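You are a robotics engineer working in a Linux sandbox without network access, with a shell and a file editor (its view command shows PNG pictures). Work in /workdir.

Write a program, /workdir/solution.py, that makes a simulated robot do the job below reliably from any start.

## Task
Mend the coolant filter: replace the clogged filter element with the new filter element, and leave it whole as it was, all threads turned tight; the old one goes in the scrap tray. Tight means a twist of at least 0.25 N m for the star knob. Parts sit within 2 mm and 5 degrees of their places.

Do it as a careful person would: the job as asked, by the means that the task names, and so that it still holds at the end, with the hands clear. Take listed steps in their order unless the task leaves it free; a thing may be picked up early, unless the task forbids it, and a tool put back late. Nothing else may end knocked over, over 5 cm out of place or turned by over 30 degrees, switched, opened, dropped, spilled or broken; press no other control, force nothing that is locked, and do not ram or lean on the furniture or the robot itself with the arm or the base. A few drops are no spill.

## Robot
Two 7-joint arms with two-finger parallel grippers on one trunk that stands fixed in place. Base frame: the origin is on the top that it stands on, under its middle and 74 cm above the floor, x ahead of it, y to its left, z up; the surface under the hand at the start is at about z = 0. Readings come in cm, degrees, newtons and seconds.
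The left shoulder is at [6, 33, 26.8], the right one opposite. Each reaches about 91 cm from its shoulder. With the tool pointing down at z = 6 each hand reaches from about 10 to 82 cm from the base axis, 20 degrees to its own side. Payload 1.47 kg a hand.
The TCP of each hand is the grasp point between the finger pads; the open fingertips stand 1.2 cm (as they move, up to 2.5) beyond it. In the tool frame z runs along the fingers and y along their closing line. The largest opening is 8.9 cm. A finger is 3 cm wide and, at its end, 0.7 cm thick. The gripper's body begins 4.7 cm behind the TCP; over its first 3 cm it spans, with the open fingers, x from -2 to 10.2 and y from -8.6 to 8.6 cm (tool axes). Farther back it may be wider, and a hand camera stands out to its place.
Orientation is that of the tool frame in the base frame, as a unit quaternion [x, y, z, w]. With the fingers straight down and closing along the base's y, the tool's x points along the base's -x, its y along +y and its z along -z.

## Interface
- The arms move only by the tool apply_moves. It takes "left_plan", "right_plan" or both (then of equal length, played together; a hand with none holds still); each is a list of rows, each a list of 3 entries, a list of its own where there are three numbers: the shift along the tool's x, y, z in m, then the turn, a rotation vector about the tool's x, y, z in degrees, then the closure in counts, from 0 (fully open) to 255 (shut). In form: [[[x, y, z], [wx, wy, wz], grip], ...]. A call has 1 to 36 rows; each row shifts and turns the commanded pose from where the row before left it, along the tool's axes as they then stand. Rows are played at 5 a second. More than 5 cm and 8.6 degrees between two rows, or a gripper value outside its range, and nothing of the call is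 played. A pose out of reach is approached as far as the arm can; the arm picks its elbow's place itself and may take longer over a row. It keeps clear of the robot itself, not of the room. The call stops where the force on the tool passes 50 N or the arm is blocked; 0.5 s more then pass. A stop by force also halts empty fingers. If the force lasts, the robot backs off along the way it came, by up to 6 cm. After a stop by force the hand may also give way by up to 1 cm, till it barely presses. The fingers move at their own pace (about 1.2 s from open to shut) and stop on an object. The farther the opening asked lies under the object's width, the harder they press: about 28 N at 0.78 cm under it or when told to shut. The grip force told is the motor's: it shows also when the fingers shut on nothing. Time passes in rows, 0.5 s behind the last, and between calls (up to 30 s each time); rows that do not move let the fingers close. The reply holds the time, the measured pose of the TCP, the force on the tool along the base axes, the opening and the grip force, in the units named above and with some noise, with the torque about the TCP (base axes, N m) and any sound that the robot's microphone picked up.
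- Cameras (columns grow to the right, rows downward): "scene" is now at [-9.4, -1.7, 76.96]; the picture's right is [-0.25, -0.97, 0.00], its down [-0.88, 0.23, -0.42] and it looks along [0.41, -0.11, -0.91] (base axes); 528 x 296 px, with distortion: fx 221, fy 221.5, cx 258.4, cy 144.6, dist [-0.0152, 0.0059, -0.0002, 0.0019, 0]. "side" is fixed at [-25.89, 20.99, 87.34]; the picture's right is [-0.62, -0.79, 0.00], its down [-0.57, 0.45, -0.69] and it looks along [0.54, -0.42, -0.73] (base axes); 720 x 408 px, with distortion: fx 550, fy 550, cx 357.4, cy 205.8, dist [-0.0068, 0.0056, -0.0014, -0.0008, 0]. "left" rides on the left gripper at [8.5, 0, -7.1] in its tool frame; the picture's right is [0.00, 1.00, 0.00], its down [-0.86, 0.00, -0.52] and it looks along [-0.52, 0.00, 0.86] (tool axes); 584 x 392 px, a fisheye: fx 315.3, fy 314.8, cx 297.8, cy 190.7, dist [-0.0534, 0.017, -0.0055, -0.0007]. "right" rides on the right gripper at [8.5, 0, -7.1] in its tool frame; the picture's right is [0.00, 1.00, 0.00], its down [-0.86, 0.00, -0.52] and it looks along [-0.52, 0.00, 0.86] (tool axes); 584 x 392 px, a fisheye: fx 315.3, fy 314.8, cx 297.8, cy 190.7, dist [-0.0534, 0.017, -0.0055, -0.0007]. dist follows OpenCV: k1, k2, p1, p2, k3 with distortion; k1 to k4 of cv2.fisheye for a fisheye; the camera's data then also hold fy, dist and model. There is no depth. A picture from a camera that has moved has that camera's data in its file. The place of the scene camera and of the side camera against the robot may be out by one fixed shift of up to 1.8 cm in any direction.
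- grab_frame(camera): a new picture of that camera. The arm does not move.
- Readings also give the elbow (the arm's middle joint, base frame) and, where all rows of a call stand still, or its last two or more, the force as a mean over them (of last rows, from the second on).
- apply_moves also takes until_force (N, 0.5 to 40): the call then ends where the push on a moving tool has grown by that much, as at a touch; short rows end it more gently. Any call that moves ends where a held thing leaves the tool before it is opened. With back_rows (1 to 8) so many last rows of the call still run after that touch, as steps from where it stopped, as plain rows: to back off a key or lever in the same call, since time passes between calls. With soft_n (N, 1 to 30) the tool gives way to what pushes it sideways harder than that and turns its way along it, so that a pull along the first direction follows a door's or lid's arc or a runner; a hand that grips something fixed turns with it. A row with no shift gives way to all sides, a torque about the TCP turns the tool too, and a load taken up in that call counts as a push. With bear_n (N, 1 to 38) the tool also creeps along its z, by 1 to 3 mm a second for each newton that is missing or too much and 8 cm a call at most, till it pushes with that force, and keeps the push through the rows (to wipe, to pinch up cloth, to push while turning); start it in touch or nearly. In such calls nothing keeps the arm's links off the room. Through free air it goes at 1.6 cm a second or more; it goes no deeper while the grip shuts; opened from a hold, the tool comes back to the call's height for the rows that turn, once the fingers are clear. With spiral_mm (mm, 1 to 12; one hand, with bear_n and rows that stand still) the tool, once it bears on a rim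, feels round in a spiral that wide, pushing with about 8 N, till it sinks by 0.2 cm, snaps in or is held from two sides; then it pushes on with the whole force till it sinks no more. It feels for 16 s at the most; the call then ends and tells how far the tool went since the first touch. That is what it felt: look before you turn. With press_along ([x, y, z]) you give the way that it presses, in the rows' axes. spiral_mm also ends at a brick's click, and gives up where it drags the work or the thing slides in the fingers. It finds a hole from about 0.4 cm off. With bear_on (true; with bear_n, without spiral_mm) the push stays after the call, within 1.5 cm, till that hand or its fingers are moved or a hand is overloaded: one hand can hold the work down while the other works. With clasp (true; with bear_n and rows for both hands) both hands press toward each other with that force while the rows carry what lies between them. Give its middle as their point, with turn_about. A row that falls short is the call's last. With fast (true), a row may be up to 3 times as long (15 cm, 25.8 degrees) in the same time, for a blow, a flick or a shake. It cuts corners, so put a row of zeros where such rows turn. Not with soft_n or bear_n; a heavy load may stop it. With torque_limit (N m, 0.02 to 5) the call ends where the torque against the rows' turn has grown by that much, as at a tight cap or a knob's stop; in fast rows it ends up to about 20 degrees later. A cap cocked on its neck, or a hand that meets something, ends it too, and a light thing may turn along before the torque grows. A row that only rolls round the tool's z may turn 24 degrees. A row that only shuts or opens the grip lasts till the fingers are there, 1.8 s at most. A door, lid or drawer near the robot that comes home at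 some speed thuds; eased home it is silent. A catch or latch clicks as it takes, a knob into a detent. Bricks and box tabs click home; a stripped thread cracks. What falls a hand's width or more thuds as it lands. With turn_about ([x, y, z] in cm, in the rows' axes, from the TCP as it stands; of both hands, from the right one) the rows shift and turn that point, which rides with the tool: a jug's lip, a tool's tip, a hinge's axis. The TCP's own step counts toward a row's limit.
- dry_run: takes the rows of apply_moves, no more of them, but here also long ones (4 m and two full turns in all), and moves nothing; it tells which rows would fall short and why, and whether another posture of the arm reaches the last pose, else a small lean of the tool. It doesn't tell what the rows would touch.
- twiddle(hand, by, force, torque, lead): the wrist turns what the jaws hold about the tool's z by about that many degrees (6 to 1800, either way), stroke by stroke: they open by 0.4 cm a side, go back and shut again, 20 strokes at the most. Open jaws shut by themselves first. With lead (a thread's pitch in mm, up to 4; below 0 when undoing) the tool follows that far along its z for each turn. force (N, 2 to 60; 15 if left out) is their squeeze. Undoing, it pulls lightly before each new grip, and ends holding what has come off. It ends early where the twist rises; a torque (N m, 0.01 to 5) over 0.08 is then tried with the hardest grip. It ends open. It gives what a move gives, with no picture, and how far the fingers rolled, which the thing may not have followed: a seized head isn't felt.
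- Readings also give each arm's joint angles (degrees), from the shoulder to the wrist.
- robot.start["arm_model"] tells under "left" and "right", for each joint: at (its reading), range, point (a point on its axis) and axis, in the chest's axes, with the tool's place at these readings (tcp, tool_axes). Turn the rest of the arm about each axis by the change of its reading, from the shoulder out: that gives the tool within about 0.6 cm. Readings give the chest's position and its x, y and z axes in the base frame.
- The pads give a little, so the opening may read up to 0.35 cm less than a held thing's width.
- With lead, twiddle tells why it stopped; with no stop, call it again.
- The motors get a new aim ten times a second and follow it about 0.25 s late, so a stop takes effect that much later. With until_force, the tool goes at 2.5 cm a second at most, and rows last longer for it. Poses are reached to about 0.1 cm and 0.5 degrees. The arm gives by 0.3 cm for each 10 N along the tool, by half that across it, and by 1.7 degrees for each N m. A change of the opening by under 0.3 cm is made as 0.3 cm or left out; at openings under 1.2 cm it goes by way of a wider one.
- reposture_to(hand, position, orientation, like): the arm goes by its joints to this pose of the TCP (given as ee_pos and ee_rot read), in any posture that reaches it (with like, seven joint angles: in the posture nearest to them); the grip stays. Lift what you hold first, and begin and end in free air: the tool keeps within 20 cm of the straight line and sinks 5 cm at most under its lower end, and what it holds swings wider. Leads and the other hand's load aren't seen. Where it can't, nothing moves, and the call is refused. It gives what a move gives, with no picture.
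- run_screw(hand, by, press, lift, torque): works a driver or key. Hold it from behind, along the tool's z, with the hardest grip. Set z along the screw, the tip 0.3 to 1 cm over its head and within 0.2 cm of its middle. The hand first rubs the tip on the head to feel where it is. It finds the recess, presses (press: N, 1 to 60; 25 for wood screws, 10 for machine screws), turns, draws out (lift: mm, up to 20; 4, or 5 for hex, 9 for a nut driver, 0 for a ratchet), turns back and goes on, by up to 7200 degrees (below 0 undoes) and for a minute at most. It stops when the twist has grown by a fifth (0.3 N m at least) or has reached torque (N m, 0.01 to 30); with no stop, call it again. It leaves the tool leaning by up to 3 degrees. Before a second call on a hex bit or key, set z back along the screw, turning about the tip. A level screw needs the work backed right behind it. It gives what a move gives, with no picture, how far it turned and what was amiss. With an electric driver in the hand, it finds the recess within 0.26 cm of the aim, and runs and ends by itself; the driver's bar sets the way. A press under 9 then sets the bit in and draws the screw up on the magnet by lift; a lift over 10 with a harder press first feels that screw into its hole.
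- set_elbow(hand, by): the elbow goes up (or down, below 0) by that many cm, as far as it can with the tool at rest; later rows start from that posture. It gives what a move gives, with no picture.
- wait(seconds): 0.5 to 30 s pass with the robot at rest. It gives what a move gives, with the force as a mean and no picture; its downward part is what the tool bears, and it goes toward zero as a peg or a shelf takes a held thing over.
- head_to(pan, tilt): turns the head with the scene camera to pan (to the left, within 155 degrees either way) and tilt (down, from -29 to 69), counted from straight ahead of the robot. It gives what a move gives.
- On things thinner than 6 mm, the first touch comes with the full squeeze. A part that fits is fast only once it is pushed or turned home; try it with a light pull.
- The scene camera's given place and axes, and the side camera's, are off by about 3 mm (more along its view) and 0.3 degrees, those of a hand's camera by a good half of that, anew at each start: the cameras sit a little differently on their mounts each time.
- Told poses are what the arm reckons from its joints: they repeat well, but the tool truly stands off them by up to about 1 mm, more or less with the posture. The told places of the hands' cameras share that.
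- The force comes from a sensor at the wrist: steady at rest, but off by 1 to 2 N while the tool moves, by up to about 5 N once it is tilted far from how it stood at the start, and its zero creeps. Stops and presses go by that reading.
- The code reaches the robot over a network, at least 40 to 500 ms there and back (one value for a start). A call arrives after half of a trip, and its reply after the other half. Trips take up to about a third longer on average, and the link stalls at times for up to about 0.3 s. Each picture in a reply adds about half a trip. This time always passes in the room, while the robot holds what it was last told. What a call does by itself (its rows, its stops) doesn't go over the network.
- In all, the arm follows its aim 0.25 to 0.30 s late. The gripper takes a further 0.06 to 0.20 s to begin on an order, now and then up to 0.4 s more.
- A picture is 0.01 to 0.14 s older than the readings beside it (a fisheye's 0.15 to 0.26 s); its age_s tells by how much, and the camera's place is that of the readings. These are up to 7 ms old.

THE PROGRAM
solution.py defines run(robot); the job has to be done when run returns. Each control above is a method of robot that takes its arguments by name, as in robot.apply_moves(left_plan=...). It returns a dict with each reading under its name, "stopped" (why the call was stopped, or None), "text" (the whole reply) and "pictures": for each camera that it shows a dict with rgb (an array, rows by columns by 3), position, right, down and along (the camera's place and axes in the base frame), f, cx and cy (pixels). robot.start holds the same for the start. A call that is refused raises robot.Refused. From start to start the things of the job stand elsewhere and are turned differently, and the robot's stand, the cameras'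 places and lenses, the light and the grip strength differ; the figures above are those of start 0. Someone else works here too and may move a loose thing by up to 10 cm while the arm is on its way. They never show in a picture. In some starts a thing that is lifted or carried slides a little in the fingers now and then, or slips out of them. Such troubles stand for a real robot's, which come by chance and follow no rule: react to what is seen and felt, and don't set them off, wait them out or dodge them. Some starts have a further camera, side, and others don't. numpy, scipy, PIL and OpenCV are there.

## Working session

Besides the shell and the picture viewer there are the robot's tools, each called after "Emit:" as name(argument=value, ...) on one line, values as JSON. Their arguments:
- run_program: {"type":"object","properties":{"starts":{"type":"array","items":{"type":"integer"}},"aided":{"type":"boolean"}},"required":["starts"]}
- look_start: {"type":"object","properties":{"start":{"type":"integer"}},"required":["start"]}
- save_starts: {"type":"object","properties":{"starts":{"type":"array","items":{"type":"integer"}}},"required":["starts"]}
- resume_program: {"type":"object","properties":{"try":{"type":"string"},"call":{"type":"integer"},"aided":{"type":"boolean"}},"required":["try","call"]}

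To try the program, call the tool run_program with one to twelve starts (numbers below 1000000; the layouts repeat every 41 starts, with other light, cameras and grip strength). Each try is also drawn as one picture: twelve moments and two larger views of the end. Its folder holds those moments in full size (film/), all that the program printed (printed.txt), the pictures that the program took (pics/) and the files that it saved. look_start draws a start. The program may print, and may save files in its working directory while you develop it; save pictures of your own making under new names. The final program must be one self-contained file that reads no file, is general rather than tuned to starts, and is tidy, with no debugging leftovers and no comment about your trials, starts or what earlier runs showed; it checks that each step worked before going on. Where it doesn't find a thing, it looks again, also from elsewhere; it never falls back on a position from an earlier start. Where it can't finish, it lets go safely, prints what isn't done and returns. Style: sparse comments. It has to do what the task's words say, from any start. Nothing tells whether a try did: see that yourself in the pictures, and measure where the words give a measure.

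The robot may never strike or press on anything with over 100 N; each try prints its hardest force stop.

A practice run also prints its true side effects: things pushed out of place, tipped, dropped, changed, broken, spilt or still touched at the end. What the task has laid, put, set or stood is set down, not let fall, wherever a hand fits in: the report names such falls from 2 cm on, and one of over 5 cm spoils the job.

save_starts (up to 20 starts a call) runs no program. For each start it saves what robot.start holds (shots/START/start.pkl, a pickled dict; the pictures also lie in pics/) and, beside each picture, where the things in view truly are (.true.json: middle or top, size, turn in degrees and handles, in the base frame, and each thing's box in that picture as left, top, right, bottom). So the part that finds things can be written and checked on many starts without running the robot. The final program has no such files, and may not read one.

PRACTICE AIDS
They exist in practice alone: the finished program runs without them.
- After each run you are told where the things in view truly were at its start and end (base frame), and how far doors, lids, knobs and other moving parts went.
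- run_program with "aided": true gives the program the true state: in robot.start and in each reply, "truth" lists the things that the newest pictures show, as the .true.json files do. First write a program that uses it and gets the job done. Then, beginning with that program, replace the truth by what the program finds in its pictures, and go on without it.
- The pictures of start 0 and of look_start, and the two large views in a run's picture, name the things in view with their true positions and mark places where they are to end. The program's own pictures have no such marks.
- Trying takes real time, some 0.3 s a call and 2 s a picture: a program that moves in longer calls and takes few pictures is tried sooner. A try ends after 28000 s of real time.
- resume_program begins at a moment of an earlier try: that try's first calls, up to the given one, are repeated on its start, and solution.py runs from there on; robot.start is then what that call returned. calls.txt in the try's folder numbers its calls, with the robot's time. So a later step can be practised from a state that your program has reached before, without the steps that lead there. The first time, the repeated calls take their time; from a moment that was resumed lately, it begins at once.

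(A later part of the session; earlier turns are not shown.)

```bash
cd /workdir; cat src/b1_parts.py; cat dev/wrap.py
```

```text
# ---------------------------------------------------------------- the parts

@dataclass(frozen=True)
class Drum:
    """One round step of a part; low and high count from the part's foot, a bore shows in an end face."""
    radius: float
    low: float
    high: float
    colour: str
    bore: float = 0.0
    lobes: int = 0


@dataclass(frozen=True)
class Part:
    name: str
    drums: tuple
    seat: float     # height of its foot when it is fitted
    hold: float     # height above its foot of the pads' middle
    width: float
    gap: float      # opening of the jaws round it
    rests: tuple    # tilts at which it can come to rest

    @property
    def height(self):
        return max(d.high for d in self.drums)

    @property
    def radius(self):
        return max(d.radius for d in self.drums)

    @property
    def tall(self):
        return self.height > 4

    def sag(self, tilt):
        """How far its lowest point lies under the middle of its foot."""
        c, s = np.cos(np.radians(tilt)), np.sin(np.radians(tilt))
        return max(d.radius * s - z * c for d in self.drums for z in (d.low, d.high))


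@dataclass
class Pose:
    foot: np.ndarray
    rot: Rotation

    @property
    def axis(self):
        return self.rot.apply(UP)

    @property
    def tilt(self):
        return between(self.axis, UP)

    @property
    def level(self):
        return abs(self.tilt - 90) > 80

    def at(self, height):
        return self.foot + height * self.axis

    def __mul__(self, other):
        return Pose(self.foot + self.rot.apply(other.foot), self.rot * other.rot)

    def inv(self):
        return Pose(-self.rot.inv().apply(self.foot), self.rot.inv())


@dataclass
class Block:
    """A thing on the bench: an oblong of these half sides, grown by the radius. If hollow, only its wall."""
    middle: np.ndarray
    top: float
    radius: float = 0.0
    half: tuple = (0, 0)
    yaw: float = 0.0
    hollow: bool = False

    def distance(self, points):
        beyond = abs((points - self.middle) @ toward(self.yaw + np.array([0, 90])).T) - self.half
        return np.linalg.norm(np.maximum(beyond, 0), axis=-1) + np.minimum(beyond.max(-1), 0) - self.radius

    def depth(self, points):
        """How far the deepest of the points lies within 1 cm of it."""
        distance = abs(self.distance(points)) - 0.2 if self.hollow else self.distance(points)
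        return max(1 + np.minimum(-distance, self.top - points[:, 2]).max(), 0)


def standing(foot):
    return Pose(np.array(foot, float), Rotation.identity())


def element(name, caps, pleats):
    drums = Drum(2.2, 0, 0.4, caps, 0.85), Drum(2.13, 0.4, 6.0, pleats), Drum(2.2, 6.0, 6.4, caps, 0.85)
    return Part(name, drums, seat=4.1, hold=5.2, width=4.3, gap=6.8, rests=(0, 90))


KNOB = Part('star knob', (Drum(0.8, 0, 1.15, 'black', 0.38), Drum(1.84, 1.15, 2.5, 'black', 0.38, lobes=7)),
            seat=13.6, hold=1.75, width=3.8, gap=5.4, rests=(0, 49, 90, 180))
COLLAR = Part('sealing collar', (Drum(1.19, 0, 0.78, 'shiny'), Drum(1.2, 0.78, 0.8, 'copper', 0.5)),
              seat=12.8, hold=1.32, width=2.35, gap=4.0, rests=(0, 90))
BOWL = Part('filter bowl', (Drum(2.9, 0, 9.1, 'blue', 2.6), Drum(1.2, 9.1, 9.4, 'blue', 0.48)),
            seat=3.4, hold=6.8, width=5.75, gap=8.9, rests=(0, 90, 180))
RETAINER = Part('element retainer', (Drum(0.85, 0, 0.5, 'black', 0.48), Drum(1.9, 0.5, 0.8, 'black'),
                                     Drum(1.07, 0.8, 2.0, 'black', 0.48)),
                seat=10.0, hold=2.2, width=2.15, gap=4.4, rests=(0, 26, 128, 180))
OLD = element('clogged filter element', 'tan', 'brown')
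NEW = element('new filter element', 'white', 'grey')
FILTER = Part('filter', (Drum(2.9, 0, 9.1, 'blue'), Drum(1.2, 9.1, 10.2, 'shiny'),
                         Drum(1.84, 11.35, 12.7, 'black', 0.38, lobes=7)),
              seat=BOWL.seat, hold=0, width=0, gap=0, rests=(0,))

ROD_TOP, BLOCK_TOP, PLATE_TOP = 14.4, 3.4, 0.4
PLATE, BLOCK, PORTS = (7.1, 3.8), (4.2, 3.8), (7.0, 0.9)        # half sides
TRAY, TRAY_FLOOR, TRAY_TOP = (6.35, 5.6), 0.4, 3.0
PAD = 1.3       # from the TCP to the pads' middle
PITCH = 0.125
LOBE = 360 / 7



# ================================================================ dev wrapper
import json, time, sys, pickle, base64, zlib, traceback
np.set_printoptions(precision=2, suppress=True, linewidth=200)
ALL = {p.name: p for p in (KNOB, COLLAR, BOWL, RETAINER, OLD, NEW)}
class Cap(BaseException): pass
class Spy:
    def __init__(s, r):
        s.r = r; s.start = r.start; s.Refused = r.Refused; s.log = open('log.txt', 'w'); s.n = CONF.get('n0', 0); s.pics = []; s.last = r.start
        s.t0 = time.time(); s.T = {}; s.seen = set(); s.dry = 0; s.job = None; s.cur = 0; s.real = {}
    def say(s, *a):
        print(f'[{s.n} t{s.last["time"]:.0f}]', *a, flush=True); print('#', *a, file=s.log); s.log.flush()
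    def __getattr__(s, name):
        def f(**k):
            s.n += 1
            if time.time() - s.t0 > CONF.get('cap', 2400) or s.n > 3500: raise Cap()
            fr = sys._getframe(1); who = []
            while fr:
                if fr.f_code.co_name not in ('f', 'play', 'follow', 'run', 'step', 'w', 'real_run', '<module>') and 'self' in fr.f_locals and isinstance(fr.f_locals['self'], (Job, Arm)): who.append(fr.f_code.co_name)
                fr = fr.f_back
            who = '<'.join(who[:4]); t = time.time()
            try: o = getattr(s.r, name)(**k)
            except s.Refused as e:
                print(s.n, who, name, 'REFUSED', e, file=s.log); raise
            s.real[name] = s.real.get(name, 0) + time.time() - t
            if name == 'grab_frame':
                s.seen = {t['name'] for t in o.get('truth') or []}; s.T.update({t['name']: t for t in o.get('truth') or []})
                j = s.job
                s.pics.append(dict(n=s.n, cam=k['camera'], label=who, truth=o.get('truth'), err=list(j.arm.camera_error), load=j.load and j.load.part.name, state={a: b for a, b in s.last.items() if a.startswith(('left_', 'right_', 'time'))})); json.dump(s.pics, open('pics.json', 'w'))
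                print(s.n, who, 'PIC', file=s.log)
            elif name == 'dry_run':
                if 'fall short' in o['text']: print(s.n, who, 'dry', o['text'][:170].replace('\n', ' '), file=s.log)
            else:
                s.last = o; h = 'right' if 'right_plan' in k or k.get('hand') == 'right' else 'left'
                extra = [l for l in o['text'].split('\n') if not l.startswith(('left_', 'right_', 'time:', 'chest', 'head pan', 'left joints allow', 'right joints allow'))]
                print(s.n, who, name[:5], h[0], {a: b for a, b in k.items() if 'plan' not in a and a not in ('hand', 'like', 'orientation', 'position')} or '', 't', o['time'], o[h + '_ee_pos'], 'F', o.get(h + '_mean force', o[h + '_wrist_force']), 'Tz', o[h + '_ft_torque'][2], 'w', o[h + '_gripper_width'], o[h + '_grip_force'], 'J', [round(x) for x in o[h + '_joint angles']], ' / '.join(extra)[:260], file=s.log)
            s.log.flush(); return o
        return f
    def err(s, part, pose):
        t = s.T.get(part.name)
        if pose is None or t is None: return f'{pose and pose.at(part.height / 2)} truth {t and (t["centre"], t["tilt"])}'
        return f'{pose.at(part.height / 2)} err {pose.at(part.height / 2) - t["centre"]} tilt {pose.tilt:.0f}/{t["tilt"]}' + ('' if part.name in s.seen else ' (unseen)')
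def dump(j):
    return dict(where={p.name: (q.foot, q.rot.as_quat()) for p, q in j.where.items()}, unsure=[p.name for p in j.unsure], side=j.arm.side, err=j.arm.camera_error, closure=j.arm.closure,
                rest={k: v for k, v in vars(j).items() if k not in ('robot', 'arms', 'arm', 'where', 'unsure', 'space', 'load', 'spoilt_moves', 'base', 'tray')}, free=j.space.free, base=[vars(b) for b in j.base], tray=vars(j.tray))
def undump(j, d):
    j.where = {ALL[n]: Pose(f, Rotation.from_quat(q)) for n, (f, q) in d['where'].items()}; j.unsure = {ALL[n] for n in d['unsure']}
    j.arm = next(a for a in j.arms if a.side == d['side']); j.arm.camera_error = d['err']; j.arm.closure = d['closure']; vars(j).update(d['rest']); j.space.free = d['free']; j.base = [Block(**b) for b in d['base']]; j.tray = Block(**d['tray']); j.arm.beyond = j.space.beyond
def after(name, fn):
    orig = getattr(Job, name)
    def w(self, *a, **k):
        o = orig(self, *a, **k); fn(self, self.robot, o, *a); return o
    setattr(Job, name, w)
def held(j): return Pose(j.arm.pos, j.arm.rot) * j.load.pose
after('find_filter', lambda j, s, o: s.say('axis', j.axis, 'err', j.axis[:2] - s.T['filter bowl']['centre'][:2] if 'filter bowl' in s.T else '', 'base', j.base[0].yaw, 'wall', round(-j.arm.beyond(j.arm.shoulder), 1), 'cam', j.arm.camera_error[:3], np.degrees(j.arm.camera_error[3:])))
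after('seek_tray', lambda j, s, o, *a: s.say('tray', j.tray.middle, j.tray.yaw, s.T.get('scrap tray', {}).get('centre'), s.T.get('scrap tray', {}).get('yaw')))
after('seek', lambda j, s, o, p: s.say('seek', p.name, s.err(p, j.where[p])))
after('inspect', lambda j, s, o, p, place, *a: s.say('  inspect', p.name, place, '->', round(o[0], 2), s.err(p, o[1])))
after('confirm', lambda j, s, o, p: s.say('  confirm', p.name, o, s.err(p, j.where[p])))
after('note_load', lambda j, s, o, p, *a: s.say('  took', p.name, 'w', j.arm.width, s.err(p, held(j)), 'seen-taken', j.load.seen.at(p.height / 2) - j.load.taken.at(p.height / 2), round(slant(j.load.seen.axis) - slant(j.load.taken.axis), 1)))
after('check_load', lambda j, s, o: s.say('  load', j.load.part.name, 'w', j.arm.width, s.err(j.load.part, held(j)), 'SLID' * (j.load.pose is not j.load.taken), 'UNSURE' * (not j.load.sure)))
def chosen(j, s, m, *a):
    if m and j.base and (m.cost > 4 and len(a) > 1 or j.load and abs(slant(j.load.pose.axis)) > 8): s.say('    move', round(m.cost, 1), 'polar', j.arm.polar(m.pos, m.rot).round(), 'overhang', round(j.arm.overhang(m.pos, m.rot)))
after('choose', chosen)
_init, _steps = Job.__init__, Job.steps
def init(self, robot):
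    _init(self, robot); robot.job = self
    if 'state' in CONF: undump(self, pickle.loads(zlib.decompress(base64.b64decode(CONF['state']))))
def steps(self):
    def one(i, name, fn):
        s = self.robot; s.cur = i; s.say(f'STEP {i} {name}  real {time.time() - s.t0:.0f}')
        if i: pickle.dump((s.n, dump(self)), open(f'ck{i}.pkl', 'wb'))
        if i >= CONF.get('stop', 99): raise Cap()
        fn()
    for i, (name, fn) in enumerate(_steps(self)):
        if i >= CONF.get('step', 0): yield name, partial(one, i, name, fn)
Job.__init__, Job.steps = init, steps
real_run = run
def run(robot):
    out = sys.stdout; sys.stdout = open('notes.txt', 'w'); s = Spy(robot)
    if CONF.get('noside'): s.start = {**s.start, 'pictures': {k: v for k, v in s.start['pictures'].items() if k != 'side'}}
    try: real_run(s)
    except Cap: print('CAP reached')
    except Exception: traceback.print_exc(file=sys.stdout)
    s.say('END real', round(time.time() - s.t0), {k: round(v) for k, v in s.real.items()}, 'cpu', round(time.process_time()))
    sys.stdout.close(); sys.stdout = out; print(''.join(l[:110].rstrip() + '\n' for l in open('notes.txt') if not l.startswith(('[', '  ')))[-500:])
```

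```bash
cd /workdir; for s in 134 138 141; do grep -n "screw_on" runs/026_start$s/log.txt | tail -7 | cut -c1-330; tail -12 runs/026_start$s/log.txt | cut -c1-200; echo; done; grep -n "def find_tray" -A45 src/b2_vision.py
```

```text
308:281 screw_on<fit<one apply l {'torque_limit': 0.2} t 606.7 [24.57, -5.49, 16.52] F [2.8, -1.5, 0.2] Tz 0.04 w 3.8 28.1 J [39, -4, 25, 132, 2, 52, -156] 
309:282 new_grip<screw_on<fit<one apply l  t 610.9 [24.49, -5.44, 16.46] F [0.0, 0.0, 0.1] Tz 0.0 w 5.39 0.0 J [29, -4, 35, 132, 3, 52, 101] 
310:283 grip<new_grip<screw_on<fit apply l  t 613.3 [24.51, -5.48, 16.48] F [0.41, 0.03, 0.24] Tz 0.0 w 3.8 26.4 J [29, -4, 35, 132, 3, 52, 100] 
311:284 screw_on<fit<one apply l {'torque_limit': 0.2} t 615.4 [24.52, -5.47, 16.45] F [0.3, 0.3, -0.1] Tz -0.17 w 3.8 26.7 J [32, -4, 32, 132, 3, 52, 19] stopped in row 5 (left hand): the torque grew by the amount asked; the commanded pose is now the measured one
312:285 new_grip<screw_on<fit<one apply l  t 617.4 [24.52, -5.47, 16.45] F [0.23, 0.3, 0.04] Tz 0.0 w 5.39 0.0 J [32, -4, 32, 132, 3, 52, 20] 
313:286 grip<new_grip<screw_on<fit apply l  t 619.8 [24.52, -5.47, 16.46] F [0.19, 0.3, 0.16] Tz 0.0 w 3.8 27.2 J [32, -4, 32, 132, 3, 52, 20] 
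314:287 screw_on<fit<one apply l {'torque_limit': 0.4} t 623.4 [24.53, -5.47, 16.45] F [0.9, 0.8, 0.0] Tz -0.21 w 3.8 27.6 J [33, -4, 31, 132, 3, 52, 4] stopped in row 9 (left hand): the torque grew by the amount asked; the commanded pose is now the measured one
285 new_grip<screw_on<fit<one apply l  t 617.4 [24.52, -5.47, 16.45] F [0.23, 0.3, 0.04] Tz 0.0 w 5.39 0.0 J [32, -4, 32, 132, 3, 52, 20] 
286 grip<new_grip<screw_on<fit apply l  t 619.8 [24.52, -5.47, 16.46] F [0.19, 0.3, 0.16] Tz 0.0 w 3.8 27.2 J [32, -4, 32, 132, 3, 52, 20] 
287 screw_on<fit<one apply l {'torque_limit': 0.4} t 623.4 [24.53, -5.47, 16.45] F [0.9, 0.8, 0.0] Tz -0.21 w 3.8 27.6 J [33, -4, 31, 132, 3, 52, 4] stopped in row 9 (left hand): the torque grew by th
288 grip<release<fit<one apply l  t 625.1 [24.53, -5.47, 16.45] F [0.3, 0.42, 0.09] Tz 0.0 w 5.39 0.1 J [33, -4, 31, 132, 3, 52, 4] 
289 attempt<release<fit<one apply l  t 627.1 [24.61, -5.47, 21.91] F [0.23, 0.42, 0.38] Tz 0.01 w 5.39 0.1 J [33, -8, 30, 126, 5, 61, 2] 
290 look<confirm<fit<one PIC
#   confirm star knob True [24.54 -5.46 14.85] err [0.04 0.04 0.05] tilt 0/0
# STEP 11 check that the clogged element is in the tray  real 1195
292 attempt<survey<check_tray<one apply l  t 631.0 [23.49, -20.2, 26.01] F [0.13, -0.11, 0.47] Tz 0.0 w 5.39 0.0 J [42, 20, 36, 90, -12, 74, 8] 
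293 look<look_past_load<survey<check_tray PIC
294 attempt<rise<withdraw apply l  t 634.0 [23.76, -19.97, 29.95] F [0.23, 0.3, 0.31] Tz 0.0 w 5.39 0.1 J [42, 19, 36, 85, -11, 80, 8] 
# END real 1205 {'apply_moves': 930, 'reposture_to': 8, 'dry_run': 55, 'grab_frame': 169} cpu 39

323:296 screw_on<fit<one apply l {'torque_limit': 0.2} t 594.1 [24.49, -5.53, 16.37] F [1.1, -2.8, -0.2] Tz 0.02 w 3.76 26.8 J [40, -4, 24, 132, 2, 51, -155] 
324:297 new_grip<screw_on<fit<one apply l  t 598.2 [24.44, -5.43, 16.35] F [-0.6, 0.2, -0.1] Tz 0.0 w 5.4 0.0 J [29, -4, 35, 132, 3, 52, 101] 
325:298 grip<new_grip<screw_on<fit apply l  t 600.5 [24.52, -5.51, 16.37] F [0.74, -1.87, -0.18] Tz 0.0 w 3.76 26.8 J [29, -4, 34, 132, 3, 52, 101] 
326:299 screw_on<fit<one apply l {'torque_limit': 0.2} t 602.4 [24.52, -5.53, 16.35] F [0.0, -0.7, -0.3] Tz -0.13 w 3.76 27.2 J [33, -4, 31, 132, 2, 52, 20] stopped in row 5 (left hand): the torque grew by the amount asked; the commanded pose is now the measured one
327:300 new_grip<screw_on<fit<one apply l  t 604.3 [24.52, -5.53, 16.35] F [-0.42, -0.03, -0.13] Tz 0.0 w 5.4 0.0 J [33, -4, 31, 132, 2, 52, 20] 
328:301 grip<new_grip<screw_on<fit apply l  t 606.5 [24.52, -5.53, 16.35] F [-0.51, 0.04, -0.04] Tz -0.01 w 3.76 27.3 J [33, -4, 31, 132, 2, 52, 20] 
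329:302 screw_on<fit<one apply l {'torque_limit': 0.4} t 610.0 [24.52, -5.53, 16.34] F [-0.1, -0.1, 0.0] Tz -0.08 w 3.76 27.3 J [33, -4, 31, 132, 2, 52, 6] stopped in row 8 (left hand): the torque grew by the amount asked; the commanded pose is now the measured one
300 new_grip<screw_on<fit<one apply l  t 604.3 [24.52, -5.53, 16.35] F [-0.42, -0.03, -0.13] Tz 0.0 w 5.4 0.0 J [33, -4, 31, 132, 2, 52, 20] 
301 grip<new_grip<screw_on<fit apply l  t 606.5 [24.52, -5.53, 16.35] F [-0.51, 0.04, -0.04] Tz -0.01 w 3.76 27.3 J [33, -4, 31, 132, 2, 52, 20] 
302 screw_on<fit<one apply l {'torque_limit': 0.4} t 610.0 [24.52, -5.53, 16.34] F [-0.1, -0.1, 0.0] Tz -0.08 w 3.76 27.3 J [33, -4, 31, 132, 2, 52, 6] stopped in row 8 (left hand): the torque grew by
303 grip<release<fit<one apply l  t 611.5 [24.51, -5.53, 16.34] F [-0.33, -0.04, -0.07] Tz 0.01 w 5.4 0.0 J [33, -4, 31, 132, 2, 52, 6] 
304 attempt<release<fit<one apply l  t 613.5 [24.5, -5.54, 21.87] F [-0.67, 0.17, 0.04] Tz 0.01 w 5.4 0.1 J [33, -8, 30, 126, 5, 61, 4] 
305 look<confirm<fit<one PIC
#   confirm star knob True [24.53 -5.52 14.85] err [ 0.03 -0.02  0.05] tilt 0/0
# STEP 11 check that the clogged element is in the tray  real 1178
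307 attempt<survey<check_tray<one apply l  t 616.9 [29.42, -17.94, 25.94] F [-0.27, -0.23, 0.01] Tz 0.01 w 5.4 0.1 J [38, 19, 32, 90, -10, 74, 7] 
308 look<look_past_load<survey<check_tray PIC
309 attempt<rise<withdraw apply l  t 619.6 [29.33, -17.88, 30.02] F [-0.47, 0.11, 0.08] Tz 0.0 w 5.4 0.0 J [39, 19, 32, 84, -10, 80, 7] 
# END real 1188 {'apply_moves': 913, 'reposture_to': 8, 'dry_run': 54, 'grab_frame': 172} cpu 37

327:300 screw_on<fit<one apply l {'torque_limit': 0.2} t 542.1 [29.53, 49.48, 16.41] F [0.8, 0.3, -0.2] Tz -0.02 w 3.8 27.8 J [11, -45, -44, 156, -33, 64, -75] 
328:301 new_grip<screw_on<fit<one apply l  t 545.6 [29.51, 49.45, 16.4] F [-0.1, -0.3, -0.1] Tz 0.0 w 5.4 0.0 J [-32, -33, -3, 158, -2, 55, 105] 
329:302 grip<new_grip<screw_on<fit apply l  t 547.7 [29.53, 49.48, 16.42] F [0.1, -0.05, -0.37] Tz 0.01 w 3.8 26.8 J [-32, -33, -3, 158, -2, 55, 105] 
330:303 screw_on<fit<one apply l {'torque_limit': 0.2} t 549.2 [29.51, 49.48, 16.4] F [0.5, 0.0, -0.2] Tz -0.33 w 3.8 27.2 J [-18, -34, -17, 157, -12, 56, 43] stopped in row 5 (left hand): the torque grew by the amount asked; the commanded pose is now the measured one
331:304 new_grip<screw_on<fit<one apply l  t 551.8 [29.51, 49.47, 16.38] F [0.08, -0.19, -0.49] Tz -0.01 w 5.4 0.0 J [-18, -34, -17, 157, -12, 56, 44] 
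332:305 grip<new_grip<screw_on<fit apply l  t 553.9 [29.51, 49.46, 16.37] F [0.11, -0.25, 0.15] Tz -0.25 w 3.8 27.3 J [-18, -34, -17, 157, -12, 56, 44] 
333:306 screw_on<fit<one apply l {'torque_limit': 0.4} t 555.1 [29.5, 49.46, 16.36] F [-0.9, 0.7, 0.4] Tz -0.16 w 3.8 26.7 J [-17, -34, -18, 157, -12, 56, 41] stopped in row 3 (left hand): the torque grew by the amount asked; the commanded pose is now the measured one
304 new_grip<screw_on<fit<one apply l  t 551.8 [29.51, 49.47, 16.38] F [0.08, -0.19, -0.49] Tz -0.01 w 5.4 0.0 J [-18, -34, -17, 157, -12, 56, 44] 
305 grip<new_grip<screw_on<fit apply l  t 553.9 [29.51, 49.46, 16.37] F [0.11, -0.25, 0.15] Tz -0.25 w 3.8 27.3 J [-18, -34, -17, 157, -12, 56, 44] 
306 screw_on<fit<one apply l {'torque_limit': 0.4} t 555.1 [29.5, 49.46, 16.36] F [-0.9, 0.7, 0.4] Tz -0.16 w 3.8 26.7 J [-17, -34, -18, 157, -12, 56, 41] stopped in row 3 (left hand): the torque grew
307 grip<release<fit<one apply l  t 556.9 [29.5, 49.46, 16.35] F [0.27, -0.27, -0.53] Tz 0.0 w 5.4 0.1 J [-17, -34, -17, 157, -12, 56, 42] 
308 attempt<release<fit<one apply l  t 558.6 [29.43, 49.48, 21.83] F [-0.15, -0.37, -0.35] Tz -0.01 w 5.4 0.1 J [-17, -38, -15, 151, -10, 67, 42] 
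309 look<confirm<fit<one PIC
#   confirm star knob True [29.5  49.46 14.85] err [ 0.   -0.04  0.05] tilt 0/0
# STEP 11 check that the clogged element is in the tray  real 1182
311 attempt<survey<check_tray<one apply l  t 563.1 [33.99, 26.63, 26.1] F [0.13, -0.41, -0.38] Tz -0.01 w 5.4 0.1 J [17, -38, -3, 145, -2, 73, 2] 
312 look<look_past_load<survey<check_tray PIC
313 attempt<rise<withdraw apply l  t 565.3 [34.03, 26.69, 29.95] F [-0.35, -0.14, 0.06] Tz -0.01 w 5.4 0.0 J [18, -38, -4, 138, -2, 80, 2] 
# END real 1194 {'apply_moves': 912, 'reposture_to': 10, 'dry_run': 42, 'grab_frame': 157, 'set_elbow': 14} cpu 41

362:def find_tray(views, centre, radius):
363-    """The red tray, or None."""
364-    grid = plane_grid(centre, radius + 10, 0.5, 1.7)
365-    red, clear = np.sum([view.plan_view(['red'], grid) for view in views], 0)
366-    evidence = (2 * red - clear) / np.maximum(clear, 1)
367-    best, tray = 0.3, None
368-    for yaw in range(0, 180, 5):
369-        outside = Block(np.zeros(3), 0, 0, TRAY, yaw).distance(plane_grid((0, 0), 11, 0.5, 0))
370-        kernel = ramp(0.4 - outside, 0.8)
371-        response = cv2.filter2D(evidence, -1, kernel / kernel.sum(), borderType=cv2.BORDER_CONSTANT)
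372-        if response.max() > best:
373-            middle = at_height(grid.reshape(-1, 3)[response.argmax()], TRAY_FLOOR)
374-            best, tray = response.max(), Block(middle, TRAY_TOP, 0, TRAY, yaw, hollow=True)
375-    return tray
376-
377-
378-def find_base(views, axis):
379-    """The plate, the block and the ports that the filter stands on."""
380-    grid = plane_grid(axis, 9, 0.2, PLATE_TOP)
381-    bench = np.max([view.plan_view(['bench'], grid)[0] for view in views], 0)
382-    yaw = min(range(180), key=lambda a: np.sum(bench * ramp(-Block(axis, 0, 0.3, PLATE, a).distance(grid), 1)))
383-    return [Block(axis, top, 0, half, yaw) for top, half in ((PLATE_TOP, PLATE), (BLOCK_TOP, BLOCK), (2.9, PORTS))]
```

```bash
cd /workdir; for r in $(ls runs | cut -c1-3 | sort -u); do n=$(ls -d runs/${r}_* | wc -l); inj=$(grep -l "drops" runs/${r}_*/solution.py 2>/dev/null | wc -l); s=$(cat runs/${r}_*/notes.txt runs/${r}_*/printed.txt 2>/dev/null | grep -a "slipped\|left the tool" | sort | uniq -c | tr '\n' ';' | cut -c1-250); echo "$r n=$n inj=$inj $s"; done; grep -l "left the tool" runs/*/log.txt runs/*/calls.txt 2>/dev/null | tr '\n' ' '
```

```text
003 n=1 inj=0 
004 n=1 inj=0 
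005 n=1 inj=0 
006 n=1 inj=0 
007 n=1 inj=0 
008 n=1 inj=0 
009 n=1 inj=0 
010 n=1 inj=0 
011 n=1 inj=0 
012 n=1 inj=0 
013 n=2 inj=0 
014 n=4 inj=0       1 Trying again: the filter bowl slipped out;
015 n=12 inj=0 
016 n=12 inj=0 
017 n=12 inj=12 
022 n=2 inj=2 
023 n=12 inj=12 
024 n=12 inj=12       2 Trying again: the sealing collar slipped out;
025 n=12 inj=0 
026 n=12 inj=0 
runs/013_start2/log.txt runs/014_start2/log.txt runs/016_start13/log.txt runs/016_start15/log.txt runs/016_start17/log.txt runs/016_start26/log.txt runs/016_start31/log.txt runs/023_start10/log.txt runs/023_start19/log.txt runs/024_start27/log.txt runs/024_start38/log.txt runs/026_start137/log.txt 
```

```bash
cd /workdir; cat src/b2_vision.py | sed -n '1,361p'
```

```text
# ---------------------------------------------------------------- seeing

def ramp(value, width):
    return np.clip(0.5 + value / width, 0, 1).astype(np.float32)


def colour_maps(rgb):
    """How well each pixel fits each colour, judged against the green of the bench."""
    log = np.log(cv2.GaussianBlur(rgb, (0, 0), 0.6) + 4)
    u, v, light = log[..., 0] - log[..., 1], log[..., 2] - log[..., 1], log.mean(-1)
    green = cv2.blur(np.where((abs(u - v) < 0.5) & (light > 3.4), -u - v, -1), (7, 7))
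    bench = green > np.percentile(green, 93) - 0.16      # the greenest large area, whatever the camera's cast
    u, v, light = (c - np.median(c[bench]) for c in (u, v, light))
    warm, pink = u - v, u + 0.35 * v
    ungreen = ramp(pink - 0.125, 0.08)
    unlit = ramp(pink - 0.125 + 0.1 * ramp(-1.2 - light, 0.6), 0.08)     # dark faces take on some of the bench's green
    red = ramp(u - 0.65, 0.2) * ramp(v + 0.2 * u, 0.15)
    copper = np.maximum(ramp(warm - 0.42, 0.2), ramp(light - 0.4, 0.2) * ramp(warm - 0.14, 0.08)) * ungreen * (1 - red)
    return {
        'bench': (1 - ungreen) * ramp(0.32 - abs(warm), 0.1) * ramp(light + 1.4, 0.3),
        'bare': ramp(0.055 - pink, 0.04) * ramp(0.2 - abs(warm), 0.1) * ramp(0.7 - abs(light + 0.3), 0.2),
        'blue': ramp(-warm - 0.3, 0.2),
        'red': red,
        'copper': copper,
        'shiny': np.maximum(copper, 0.7 * ramp(-0.6 - light, 0.4)),
        'tan': ungreen * ramp(warm - 0.2, 0.12) * ramp(0.85 - warm, 0.2) * ramp(light + 1.2, 0.3),
        'brown': ungreen * ramp(warm - 0.15, 0.15) * ramp(-0.8 - light, 0.4) * (1 - red),
        'white': ungreen * ramp(0.28 - abs(warm - 0.07), 0.12) * ramp(light + 0.15, 0.4),
        'grey': ungreen * ramp(0.3 - abs(warm - 0.2), 0.15) * ramp(0.2 - light, 0.3) * ramp(light + 1.9, 0.4),
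        'black': unlit * ramp(0.22 - abs(warm - 0.05), 0.12) * ramp(0.15 - light, 0.3),
        'hole': ramp(-0.6 - light, 1.2),
    }


def finger_boxes(width):
    """Finger, knuckle and palm on the +y side as (x, y, z) ranges in the tool frame."""
    half, reach = width / 2, finger_reach(width)
    return (((-1.55, 1.55), (half, half + 0.8), (reach - 4, reach)),
            ((-1.55, 1.55), (half, half + 1.7), (reach - 5, reach - 1.6)),
            ((-1.8, 1.8), (half + 0.3, half + 3.6), (-6, reach - 3.6)),
            ((-2.0, 2.0), (0, 8.6), (-6, -4.4)))


class View:
    """A picture with its camera; for a hand's camera also the tool's pose and the camera's mounting error."""

    def __init__(self, picture, arm=None):
        self.rgb = np.asarray(picture['rgb'], np.float32)
        self.told = np.array(picture['position'], float), np.array([picture[k] for k in ('right', 'down', 'along')])
        self.focal = np.array([picture['f'], picture.get('fy', picture['f'])])
        self.middle = np.array([picture['cx'], picture['cy']])
        self.dist = np.array(picture.get('dist', np.zeros(5)), float)
        self.fisheye = picture.get('model') == 'fisheye'
        self.correct(np.zeros(6) if arm is None else arm.camera_error)
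        self.maps = colour_maps(self.rgb)
        self.tone = np.sqrt(cv2.GaussianBlur(self.rgb, (0, 0), 0.6) + 4)
        self.clear = np.ones(self.rgb.shape[:2], np.float32)
        if self.fisheye:
            rows, cols = np.indices(self.clear.shape)
            self.clear[np.hypot(cols - self.middle[0], rows - self.middle[1]) > 0.97 * self.focal[0]] = 0
        if arm is not None:
            self.tool = Pose(arm.pos, arm.rot)
            for box in finger_boxes(arm.width):
                corners = np.stack(np.meshgrid(*(np.linspace(*r, 4) for r in box)), -1).reshape(-1, 3)
                self.hide(corners)
                self.hide(corners * [1, -1, 1])

    def correct(self, error):
        place, axes = self.told
        self.eye = place + error[:3] @ axes
        self.axes = Rotation.from_rotvec(error[3:] @ axes).apply(axes)

    def hide(self, points):
        """Count what lies behind the hull of these points of the tool frame as out of sight."""
        pixels = self.project(self.tool.foot + self.tool.rot.apply(points))
        hull = cv2.convexHull(np.round(pixels[pixels[:, 0] > -900]).astype(np.int32))
        cv2.fillConvexPoly(self.clear, hull, 0)
        cv2.polylines(self.clear, [hull], True, 0, 2)

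    def project(self, points):
        p, k = (points - self.eye) @ self.axes.T, self.dist
        off = np.maximum(np.hypot(p[..., 0], p[..., 1]), 1e-9)
        angle = np.arctan2(off, p[..., 2])
        if self.fisheye:
            t = angle ** 2
            flat = p[..., :2] * (angle * (1 + t * (k[0] + t * (k[1] + t * (k[2] + t * k[3])))) / off)[..., None]
        else:
            x, y = (p[..., i] / np.maximum(p[..., 2], 1e-3) for i in (0, 1))
            t = np.minimum(x * x + y * y, 9)
            gain = 1 + t * (k[0] + t * (k[1] + t * k[4]))
            flat = np.stack([x * gain + 2 * k[2] * x * y + k[3] * (t + 2 * x * x),
                             y * gain + 2 * k[3] * x * y + k[2] * (t + 2 * y * y)], -1)
        pixels = flat * self.focal + self.middle
        pixels[angle > (1.45 if self.fisheye else 1.05)] = -999
        return pixels.astype(np.float32)

    @staticmethod
    def sample(image, pixels):
        return cv2.remap(image, pixels, None, cv2.INTER_LINEAR)

    def plan_view(self, colours, points):
        """The colours' maps and what is in sight, at a grid of points."""
        pixels = self.project(points)
        clear = self.sample(self.clear, pixels)
        return np.max([self.sample(self.maps[c], pixels) for c in colours], 0) * clear, clear


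def plane_grid(centre, radius, step, z):
    ticks = np.arange(-radius, radius + step / 2, step)
    return np.stack(np.meshgrid(centre[0] + ticks, centre[1] + ticks, [z], indexing='ij'), -1)[:, :, 0]


def star(drum, angle):
    """The drum's radius at these angles, in radians."""
    inward = abs((drum.lobes * angle / np.pi + 1) % 2 - 1)
    return drum.radius + bool(drum.lobes) * (0.18 - 0.36 * inward)


def cast(part, pose, eye, rays):
    """For each ray the number of the drum that it meets first: -1 for none, -2 for a bore."""
    turn = pose.rot.as_matrix()
    o, d = (eye - pose.foot) @ turn, rays @ turn
    flat = d[..., 0] ** 2 + d[..., 1] ** 2 + 1e-12
    nearest = -(o[0] * d[..., 0] + o[1] * d[..., 1]) / flat
    miss = o[0] ** 2 + o[1] ** 2 - nearest ** 2 * flat
    rise = np.where(abs(d[..., 2]) < 1e-9, 1e-9, d[..., 2])
    first, label = np.full(flat.shape, np.inf), np.full(flat.shape, -1)
    for i, drum in enumerate(part.drums):
        half = np.sqrt(np.maximum(drum.radius ** 2 - miss, 0) / flat)
        ends = (drum.low - o[2]) / rise, (drum.high - o[2]) / rise
        enter = np.maximum(nearest - half, np.minimum(*ends))
        hit = (enter < np.minimum(nearest + half, np.maximum(*ends))) & (enter < first)
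        first[hit], label[hit] = enter[hit], i
        if drum.bore:
            on_end = hit & (enter == ends[i > 0])
            label[on_end & (miss + (enter - nearest) ** 2 * flat < drum.bore ** 2)] = -2
    return label


class Patch:
    """A small square of a view round a point, on which poses of a part are scored by their colours."""

    def __init__(self, view, part, centre, margin, size=44):
        self.part, self.eye = part, view.eye
        sight = unit(centre - view.eye)
        across = unit(np.cross(sight, view.axes[1]))
        ticks = np.linspace(-1, 1, size) * (np.hypot(part.radius, part.height / 2) + margin)
        points = centre + ticks[None, :, None] * across + ticks[:, None, None] * np.cross(sight, across)
        self.rays, pixels = points - view.eye, view.project(points)
        self.clear = view.sample(view.clear, pixels)
        self.fits = [view.sample(view.maps[d.colour], pixels) for d in part.drums]
        self.alike = np.max(self.fits, 0)
        self.bore = np.maximum(view.sample(view.maps['hole'], pixels), 0.5 * self.alike)

    def score(self, pose):
        """Near 1 where the part covers its colours and no more of them lie round it; and the share in sight."""
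        label = cast(self.part, pose, self.eye, self.rays)
        covered = label != -1
        inside = covered * self.clear
        if inside.sum() < 8:
            return 0.0, 0.0
        fit = np.select([label == -2] + [label == i for i in range(len(self.fits))], [self.bore] + self.fits)
        rim = (cv2.dilate(covered.astype(np.uint8), np.ones((5, 5))) > covered) * self.clear
        value = (fit * inside).sum() / inside.sum() - 0.6 * (self.alike * rim).sum() / (rim.sum() + 1)
        return value, inside.sum() / covered.sum()


def agreement(patches, pose):
    values, shares = np.array([p.score(pose) for p in patches]).T
    return (values * shares ** 2).sum() / max((shares ** 2).sum() + 0.1, 0.6)


def likeness(part, views, pose):
    return agreement([Patch(v, part, pose.at(part.height / 2), 0.8 * part.radius + 0.5) for v in views], pose)


def hull_points(part, pose, margin=0.0):
    ring = toward(np.arange(0, 360, 30))
    local = [(d.radius + margin) * ring + z * UP for d in part.drums for z in (d.low, d.high)]
    return pose.foot + pose.rot.apply(np.vstack(local))


def outline(part, pose, eye):
    """Visible points on the borders of the part's colours, their outward normals and the colour inside."""
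    angle = (np.arange(56) + 0.5) * 2 * np.pi / 56
    turn = pose.rot.as_matrix()
    local_eye = (eye - pose.foot) @ turn
    points, tangents, colours, lobed = [], [], [], []
    for drum in part.drums:
        def ring(a, z):
            return star(drum, a)[:, None] * toward(np.degrees(a)) + z * UP
        curves = [(ring(angle, z), ring(angle + 0.01, z) - ring(angle - 0.01, z), drum.colour)
                  for z in (drum.low, drum.high)]
        away = np.hypot(*local_eye[:2])
        if away > drum.radius and not drum.lobes:
            heights = np.arange(drum.low + 0.15, drum.high, 0.3)[:, None] * UP
            for side in (1, -1):
                graze = toward(heading(local_eye) + side * np.degrees(np.arccos(drum.radius / away)))
                curves.append((drum.radius * graze + heights, UP + 0 * heights, drum.colour))
        if drum.bore and drum.low > 0 and drum.colour in ('black', 'blue'):
            round_ = toward(np.degrees(angle[::2]))
            curves.append((drum.bore * round_ + drum.high * UP, np.cross(UP, round_), 'hole'))
        for curve, tangent, colour in curves:
            points.append(curve)
            tangents.append(tangent)
            colours += [colour] * len(curve)
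            lobed += [drum.lobes > 0 and colour != 'hole'] * len(curve)
    local, colours, lobed = np.vstack(points), np.array(colours), np.array(lobed)
    points = local @ turn.T + pose.foot
    normals = unit(np.cross(np.vstack(tangents) @ turn.T, points - eye))

    # A lobed rim is judged by the round rim that stands for it.
    mean_radius = max([d.radius for d in part.drums if d.lobes] + [0])
    radial = unit(local * [1, 1, 0])
    tests = np.where(lobed[:, None], (mean_radius * radial + local * UP) @ turn.T + pose.foot, points)
    across = np.where(lobed[:, None], unit(np.cross(np.cross(UP, radial) @ turn.T, tests - eye)), normals)
    names = np.array([d.colour for d in part.drums] + ['hole', ''])
    behind, ahead = (names[cast(part, pose, eye, tests + s * across - eye)] == colours for s in (-0.02, 0.02))
    keep = (behind != ahead) & (colours != 'shiny')
    return points[keep], (normals * np.where(behind, 1, -1)[:, None])[keep], colours[keep]


def edge_offsets(view, points, normals, colours, reach):
    """How far along each normal, in pixels, the picture has the border, and how clearly."""
    scale = np.linalg.norm(points - view.eye, axis=1) / view.focal[0]
    steps = np.arange(-reach - 2, reach + 2.1, 0.5)
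    pixels = view.project(points[:, None] + (scale[:, None] * steps)[..., None] * normals[:, None])
    tone, fit = view.sample(view.tone, pixels), np.zeros(pixels.shape[:2])
    for colour in set(colours):
        fit[colours == colour] = view.sample(view.maps[colour], pixels)[colours == colour]
    jump = np.linalg.norm(tone[:, 2:] - tone[:, :-2], axis=-1)[:, 2:-2]
    inner, outer = (np.pad(fit, ((0, 0), (1, 1)), 'edge')[:, s] for s in (slice(0, -8), slice(8, None)))
    clear = cv2.erode(view.sample(view.clear, pixels), np.ones((1, 5)))[:, 3:-3] > 0.99
    steps = steps[3:-3]
    peak = (jump[:, 1:-1] >= jump[:, :-2]) & (jump[:, 1:-1] > jump[:, 2:])
    merit = np.minimum(jump, 2.0) * (0.08 + np.maximum(inner - outer, 0) + 0.15 * inner) * clear
    merit = (merit * np.exp(-0.5 * (steps / (reach + 1)) ** 2))[:, 1:-1] * peak
    rows, best = np.arange(len(points)), merit.argmax(1) + 1
    a, b, c = (jump[rows, best + i] for i in (-1, 0, 1))
    offsets = steps[best] + 0.25 * np.clip((c - a) / np.maximum(2 * b - a - c, 1e-6), -1, 1)
    return offsets, np.clip(merit.max(1) / 0.3, 0, 1), scale, clear[:, len(steps) // 2]


def refine(part, views, guess, shift, turn, calibrate=None, reaches=(7, 7, 5, 3, 3, 2, 2)):
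    """Fit the outline to the pictures' edges. shift and turn are the doubts about the guess along its own axes.

    With calibrate (an arm) its camera's mounting error is fitted too. Returns the pose and the share of the
    outline that lies on an edge.
    """
    doubt = np.r_[shift, np.radians(turn), [0.25] * 3, [0.004] * 3]
    state, pose, frame = np.zeros(12), guess, guess.rot.as_matrix()
    if calibrate is None:
        doubt[6:] = 1e-7
    else:
        state[6:] = calibrate.camera_error
    pivot = part.height / 2
    quality = 0.0
    for reach in reaches:
        normal, side = np.diag(1 / doubt ** 2), -state / doubt ** 2
        good = total = 0
        for view in views:
            points, normals, colours = outline(part, pose, view.eye)
            if not len(points):
                continue
            offsets, clarity, scale, clear = edge_offsets(view, points, normals, colours, reach)
            slope = np.c_[normals @ frame, np.cross(points - pose.at(pivot), normals) @ frame,
                          -normals @ view.axes.T, -np.cross(points - view.eye, normals) @ view.axes.T] / scale[:, None]
            weight = 0.5 * clarity / (1 + (offsets / (0.3 * reach)) ** 2)
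            normal += slope.T @ (slope * weight[:, None])
            side += slope.T @ (weight * offsets)
            good += (clarity * (abs(offsets) < 1.2))[clear].sum()
            total += clear.sum()
        quality = good / max(total, 15)
        state += np.linalg.solve(normal, side)
        rot = guess.rot * Rotation.from_rotvec(state[3:6])
        pose = Pose(guess.at(pivot) + frame @ state[:3] - rot.apply(pivot * UP), rot)
        if calibrate is not None:
            calibrate.camera_error = state[6:].copy()
            for view in views:
                view.correct(state[6:])
    return pose, quality


def settle(part, views, guess, shift, turn, **options):
    """refine(), tried at several spins where the part has lobes."""
    if not any(d.lobes for d in part.drums):
        return refine(part, views, guess, shift, (*turn, 1e-3), **options)
    spun = (Pose(guess.foot, guess.rot * Rotation.from_euler('z', a, degrees=True)) for a in np.arange(4) * LOBE / 4)
    return max((refine(part, views, pose, shift, (*turn, 15), **options) for pose in spun), key=lambda r: r[1])


def resting(part, place, tilt, bearing=0.0):
    """The part at rest on the point, with its middle above it."""
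    rot = Rotation.from_euler('ZY', [bearing, tilt], degrees=True)
    return Pose(place + part.sag(tilt) * UP - rot.apply(part.height / 2 * UP) * [1, 1, 0], rot)


def spots_like(part, view, centre, radius, floor, tilt, count):
    """Places on the floor where the view shows a patch of about the part's colours and size."""
    step, size = part.radius / 4, part.radius * (1.3 if part.tall and tilt else 1)
    z = resting(part, floor * UP, tilt).at(part.height / 2)[2]
    colours = {d.colour for d in part.drums}
    if part in (OLD, NEW) and not tilt:
        z, colours = floor + part.height, {part.drums[-1].colour}
    grid = plane_grid(centre, radius + 2 * size, step, z)
    seen, _ = view.plan_view(colours, grid)
    response = cv2.GaussianBlur(seen, (0, 0), 0.55 * size / step) - cv2.GaussianBlur(seen, (0, 0), 1.2 * size / step)
    peaks = (response == cv2.dilate(response, np.ones((5, 5)))) & (response > 0.08)
    peaks &= np.linalg.norm(grid[..., :2] - centre[:2], axis=-1) <= radius
    return [at_height(p, floor) for p in grid[peaks][np.argsort(-response[peaks])[:count]]]


def climb(part, patches, place, tilt, bearing, steps):
    """Shift and turn a resting pose to where it scores best."""
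    best = agreement(patches, resting(part, place, tilt, bearing))
    for step in steps:
        moves = [(step * toward(a), 0) for a in (0, 90, 180, 270)]
        moves += [(0, s * 30 * step / part.radius) for s in (1, -1) if tilt % 180]
        for _ in range(3):
            before = best
            for shift, turn in moves:
                value = agreement(patches, resting(part, place + shift, tilt, bearing + turn))
                if value > best:
                    best, place, bearing = value, place + shift, bearing + turn
            if best == before:
                break
    return best, place, tilt, bearing


def search(part, views, centre, radius, rests=(0,), floor=0.0, count=5):
    """Resting poses within the radius that the views bear out, the best first, as (score, pose)."""
    places = []
    for view in views:
        for tilt in (0, 90) if part.tall and len(rests) > 1 else rests[:1]:
            for place in spots_like(part, view, centre, radius, floor, tilt, count):
                if all(apart(place, other) > 0.6 * part.radius for other in places):
                    places.append(place)
    trials = []
    for place in places:
        patches = [Patch(v, part, place + min(part.height, 3 * part.radius) / 2 * UP, 0.8 * part.radius + 0.5) for v in views]
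        patches = [p for p in patches if p.clear.mean() > 0.2]
        if patches:
            starts = [sorted(((agreement(patches, resting(part, place, tilt, b)), b)
                              for b in (range(0, 360, 30) if tilt % 180 else [0])), reverse=True) for tilt in rests]
            trials.append((max(starts)[0][0], place, patches, starts))
    found = []
    steps = part.radius * np.array([0.3, 0.12, 0.05])
    for _, place, patches, starts in sorted(trials, key=lambda t: -t[0])[:count]:
        for tilt, bearings in zip(rests, starts):
            rough = [climb(part, patches, place, tilt, b, steps[:1]) for _, b in bearings[:12 if radius < 10 else 3]]
            for _, *state in sorted(rough, key=lambda r: -r[0])[:2]:
                score, *state = climb(part, patches, *state, steps[1:])
                found.append((score, resting(part, *state)))
    distinct = []
    for score, pose in sorted(found, key=lambda f: -f[0]):
        if all(apart(pose.foot, p.foot) > 0.6 * part.radius or between(pose.axis, p.axis) > 20 for _, p in distinct):
            distinct.append((score, pose))
    return distinct
```

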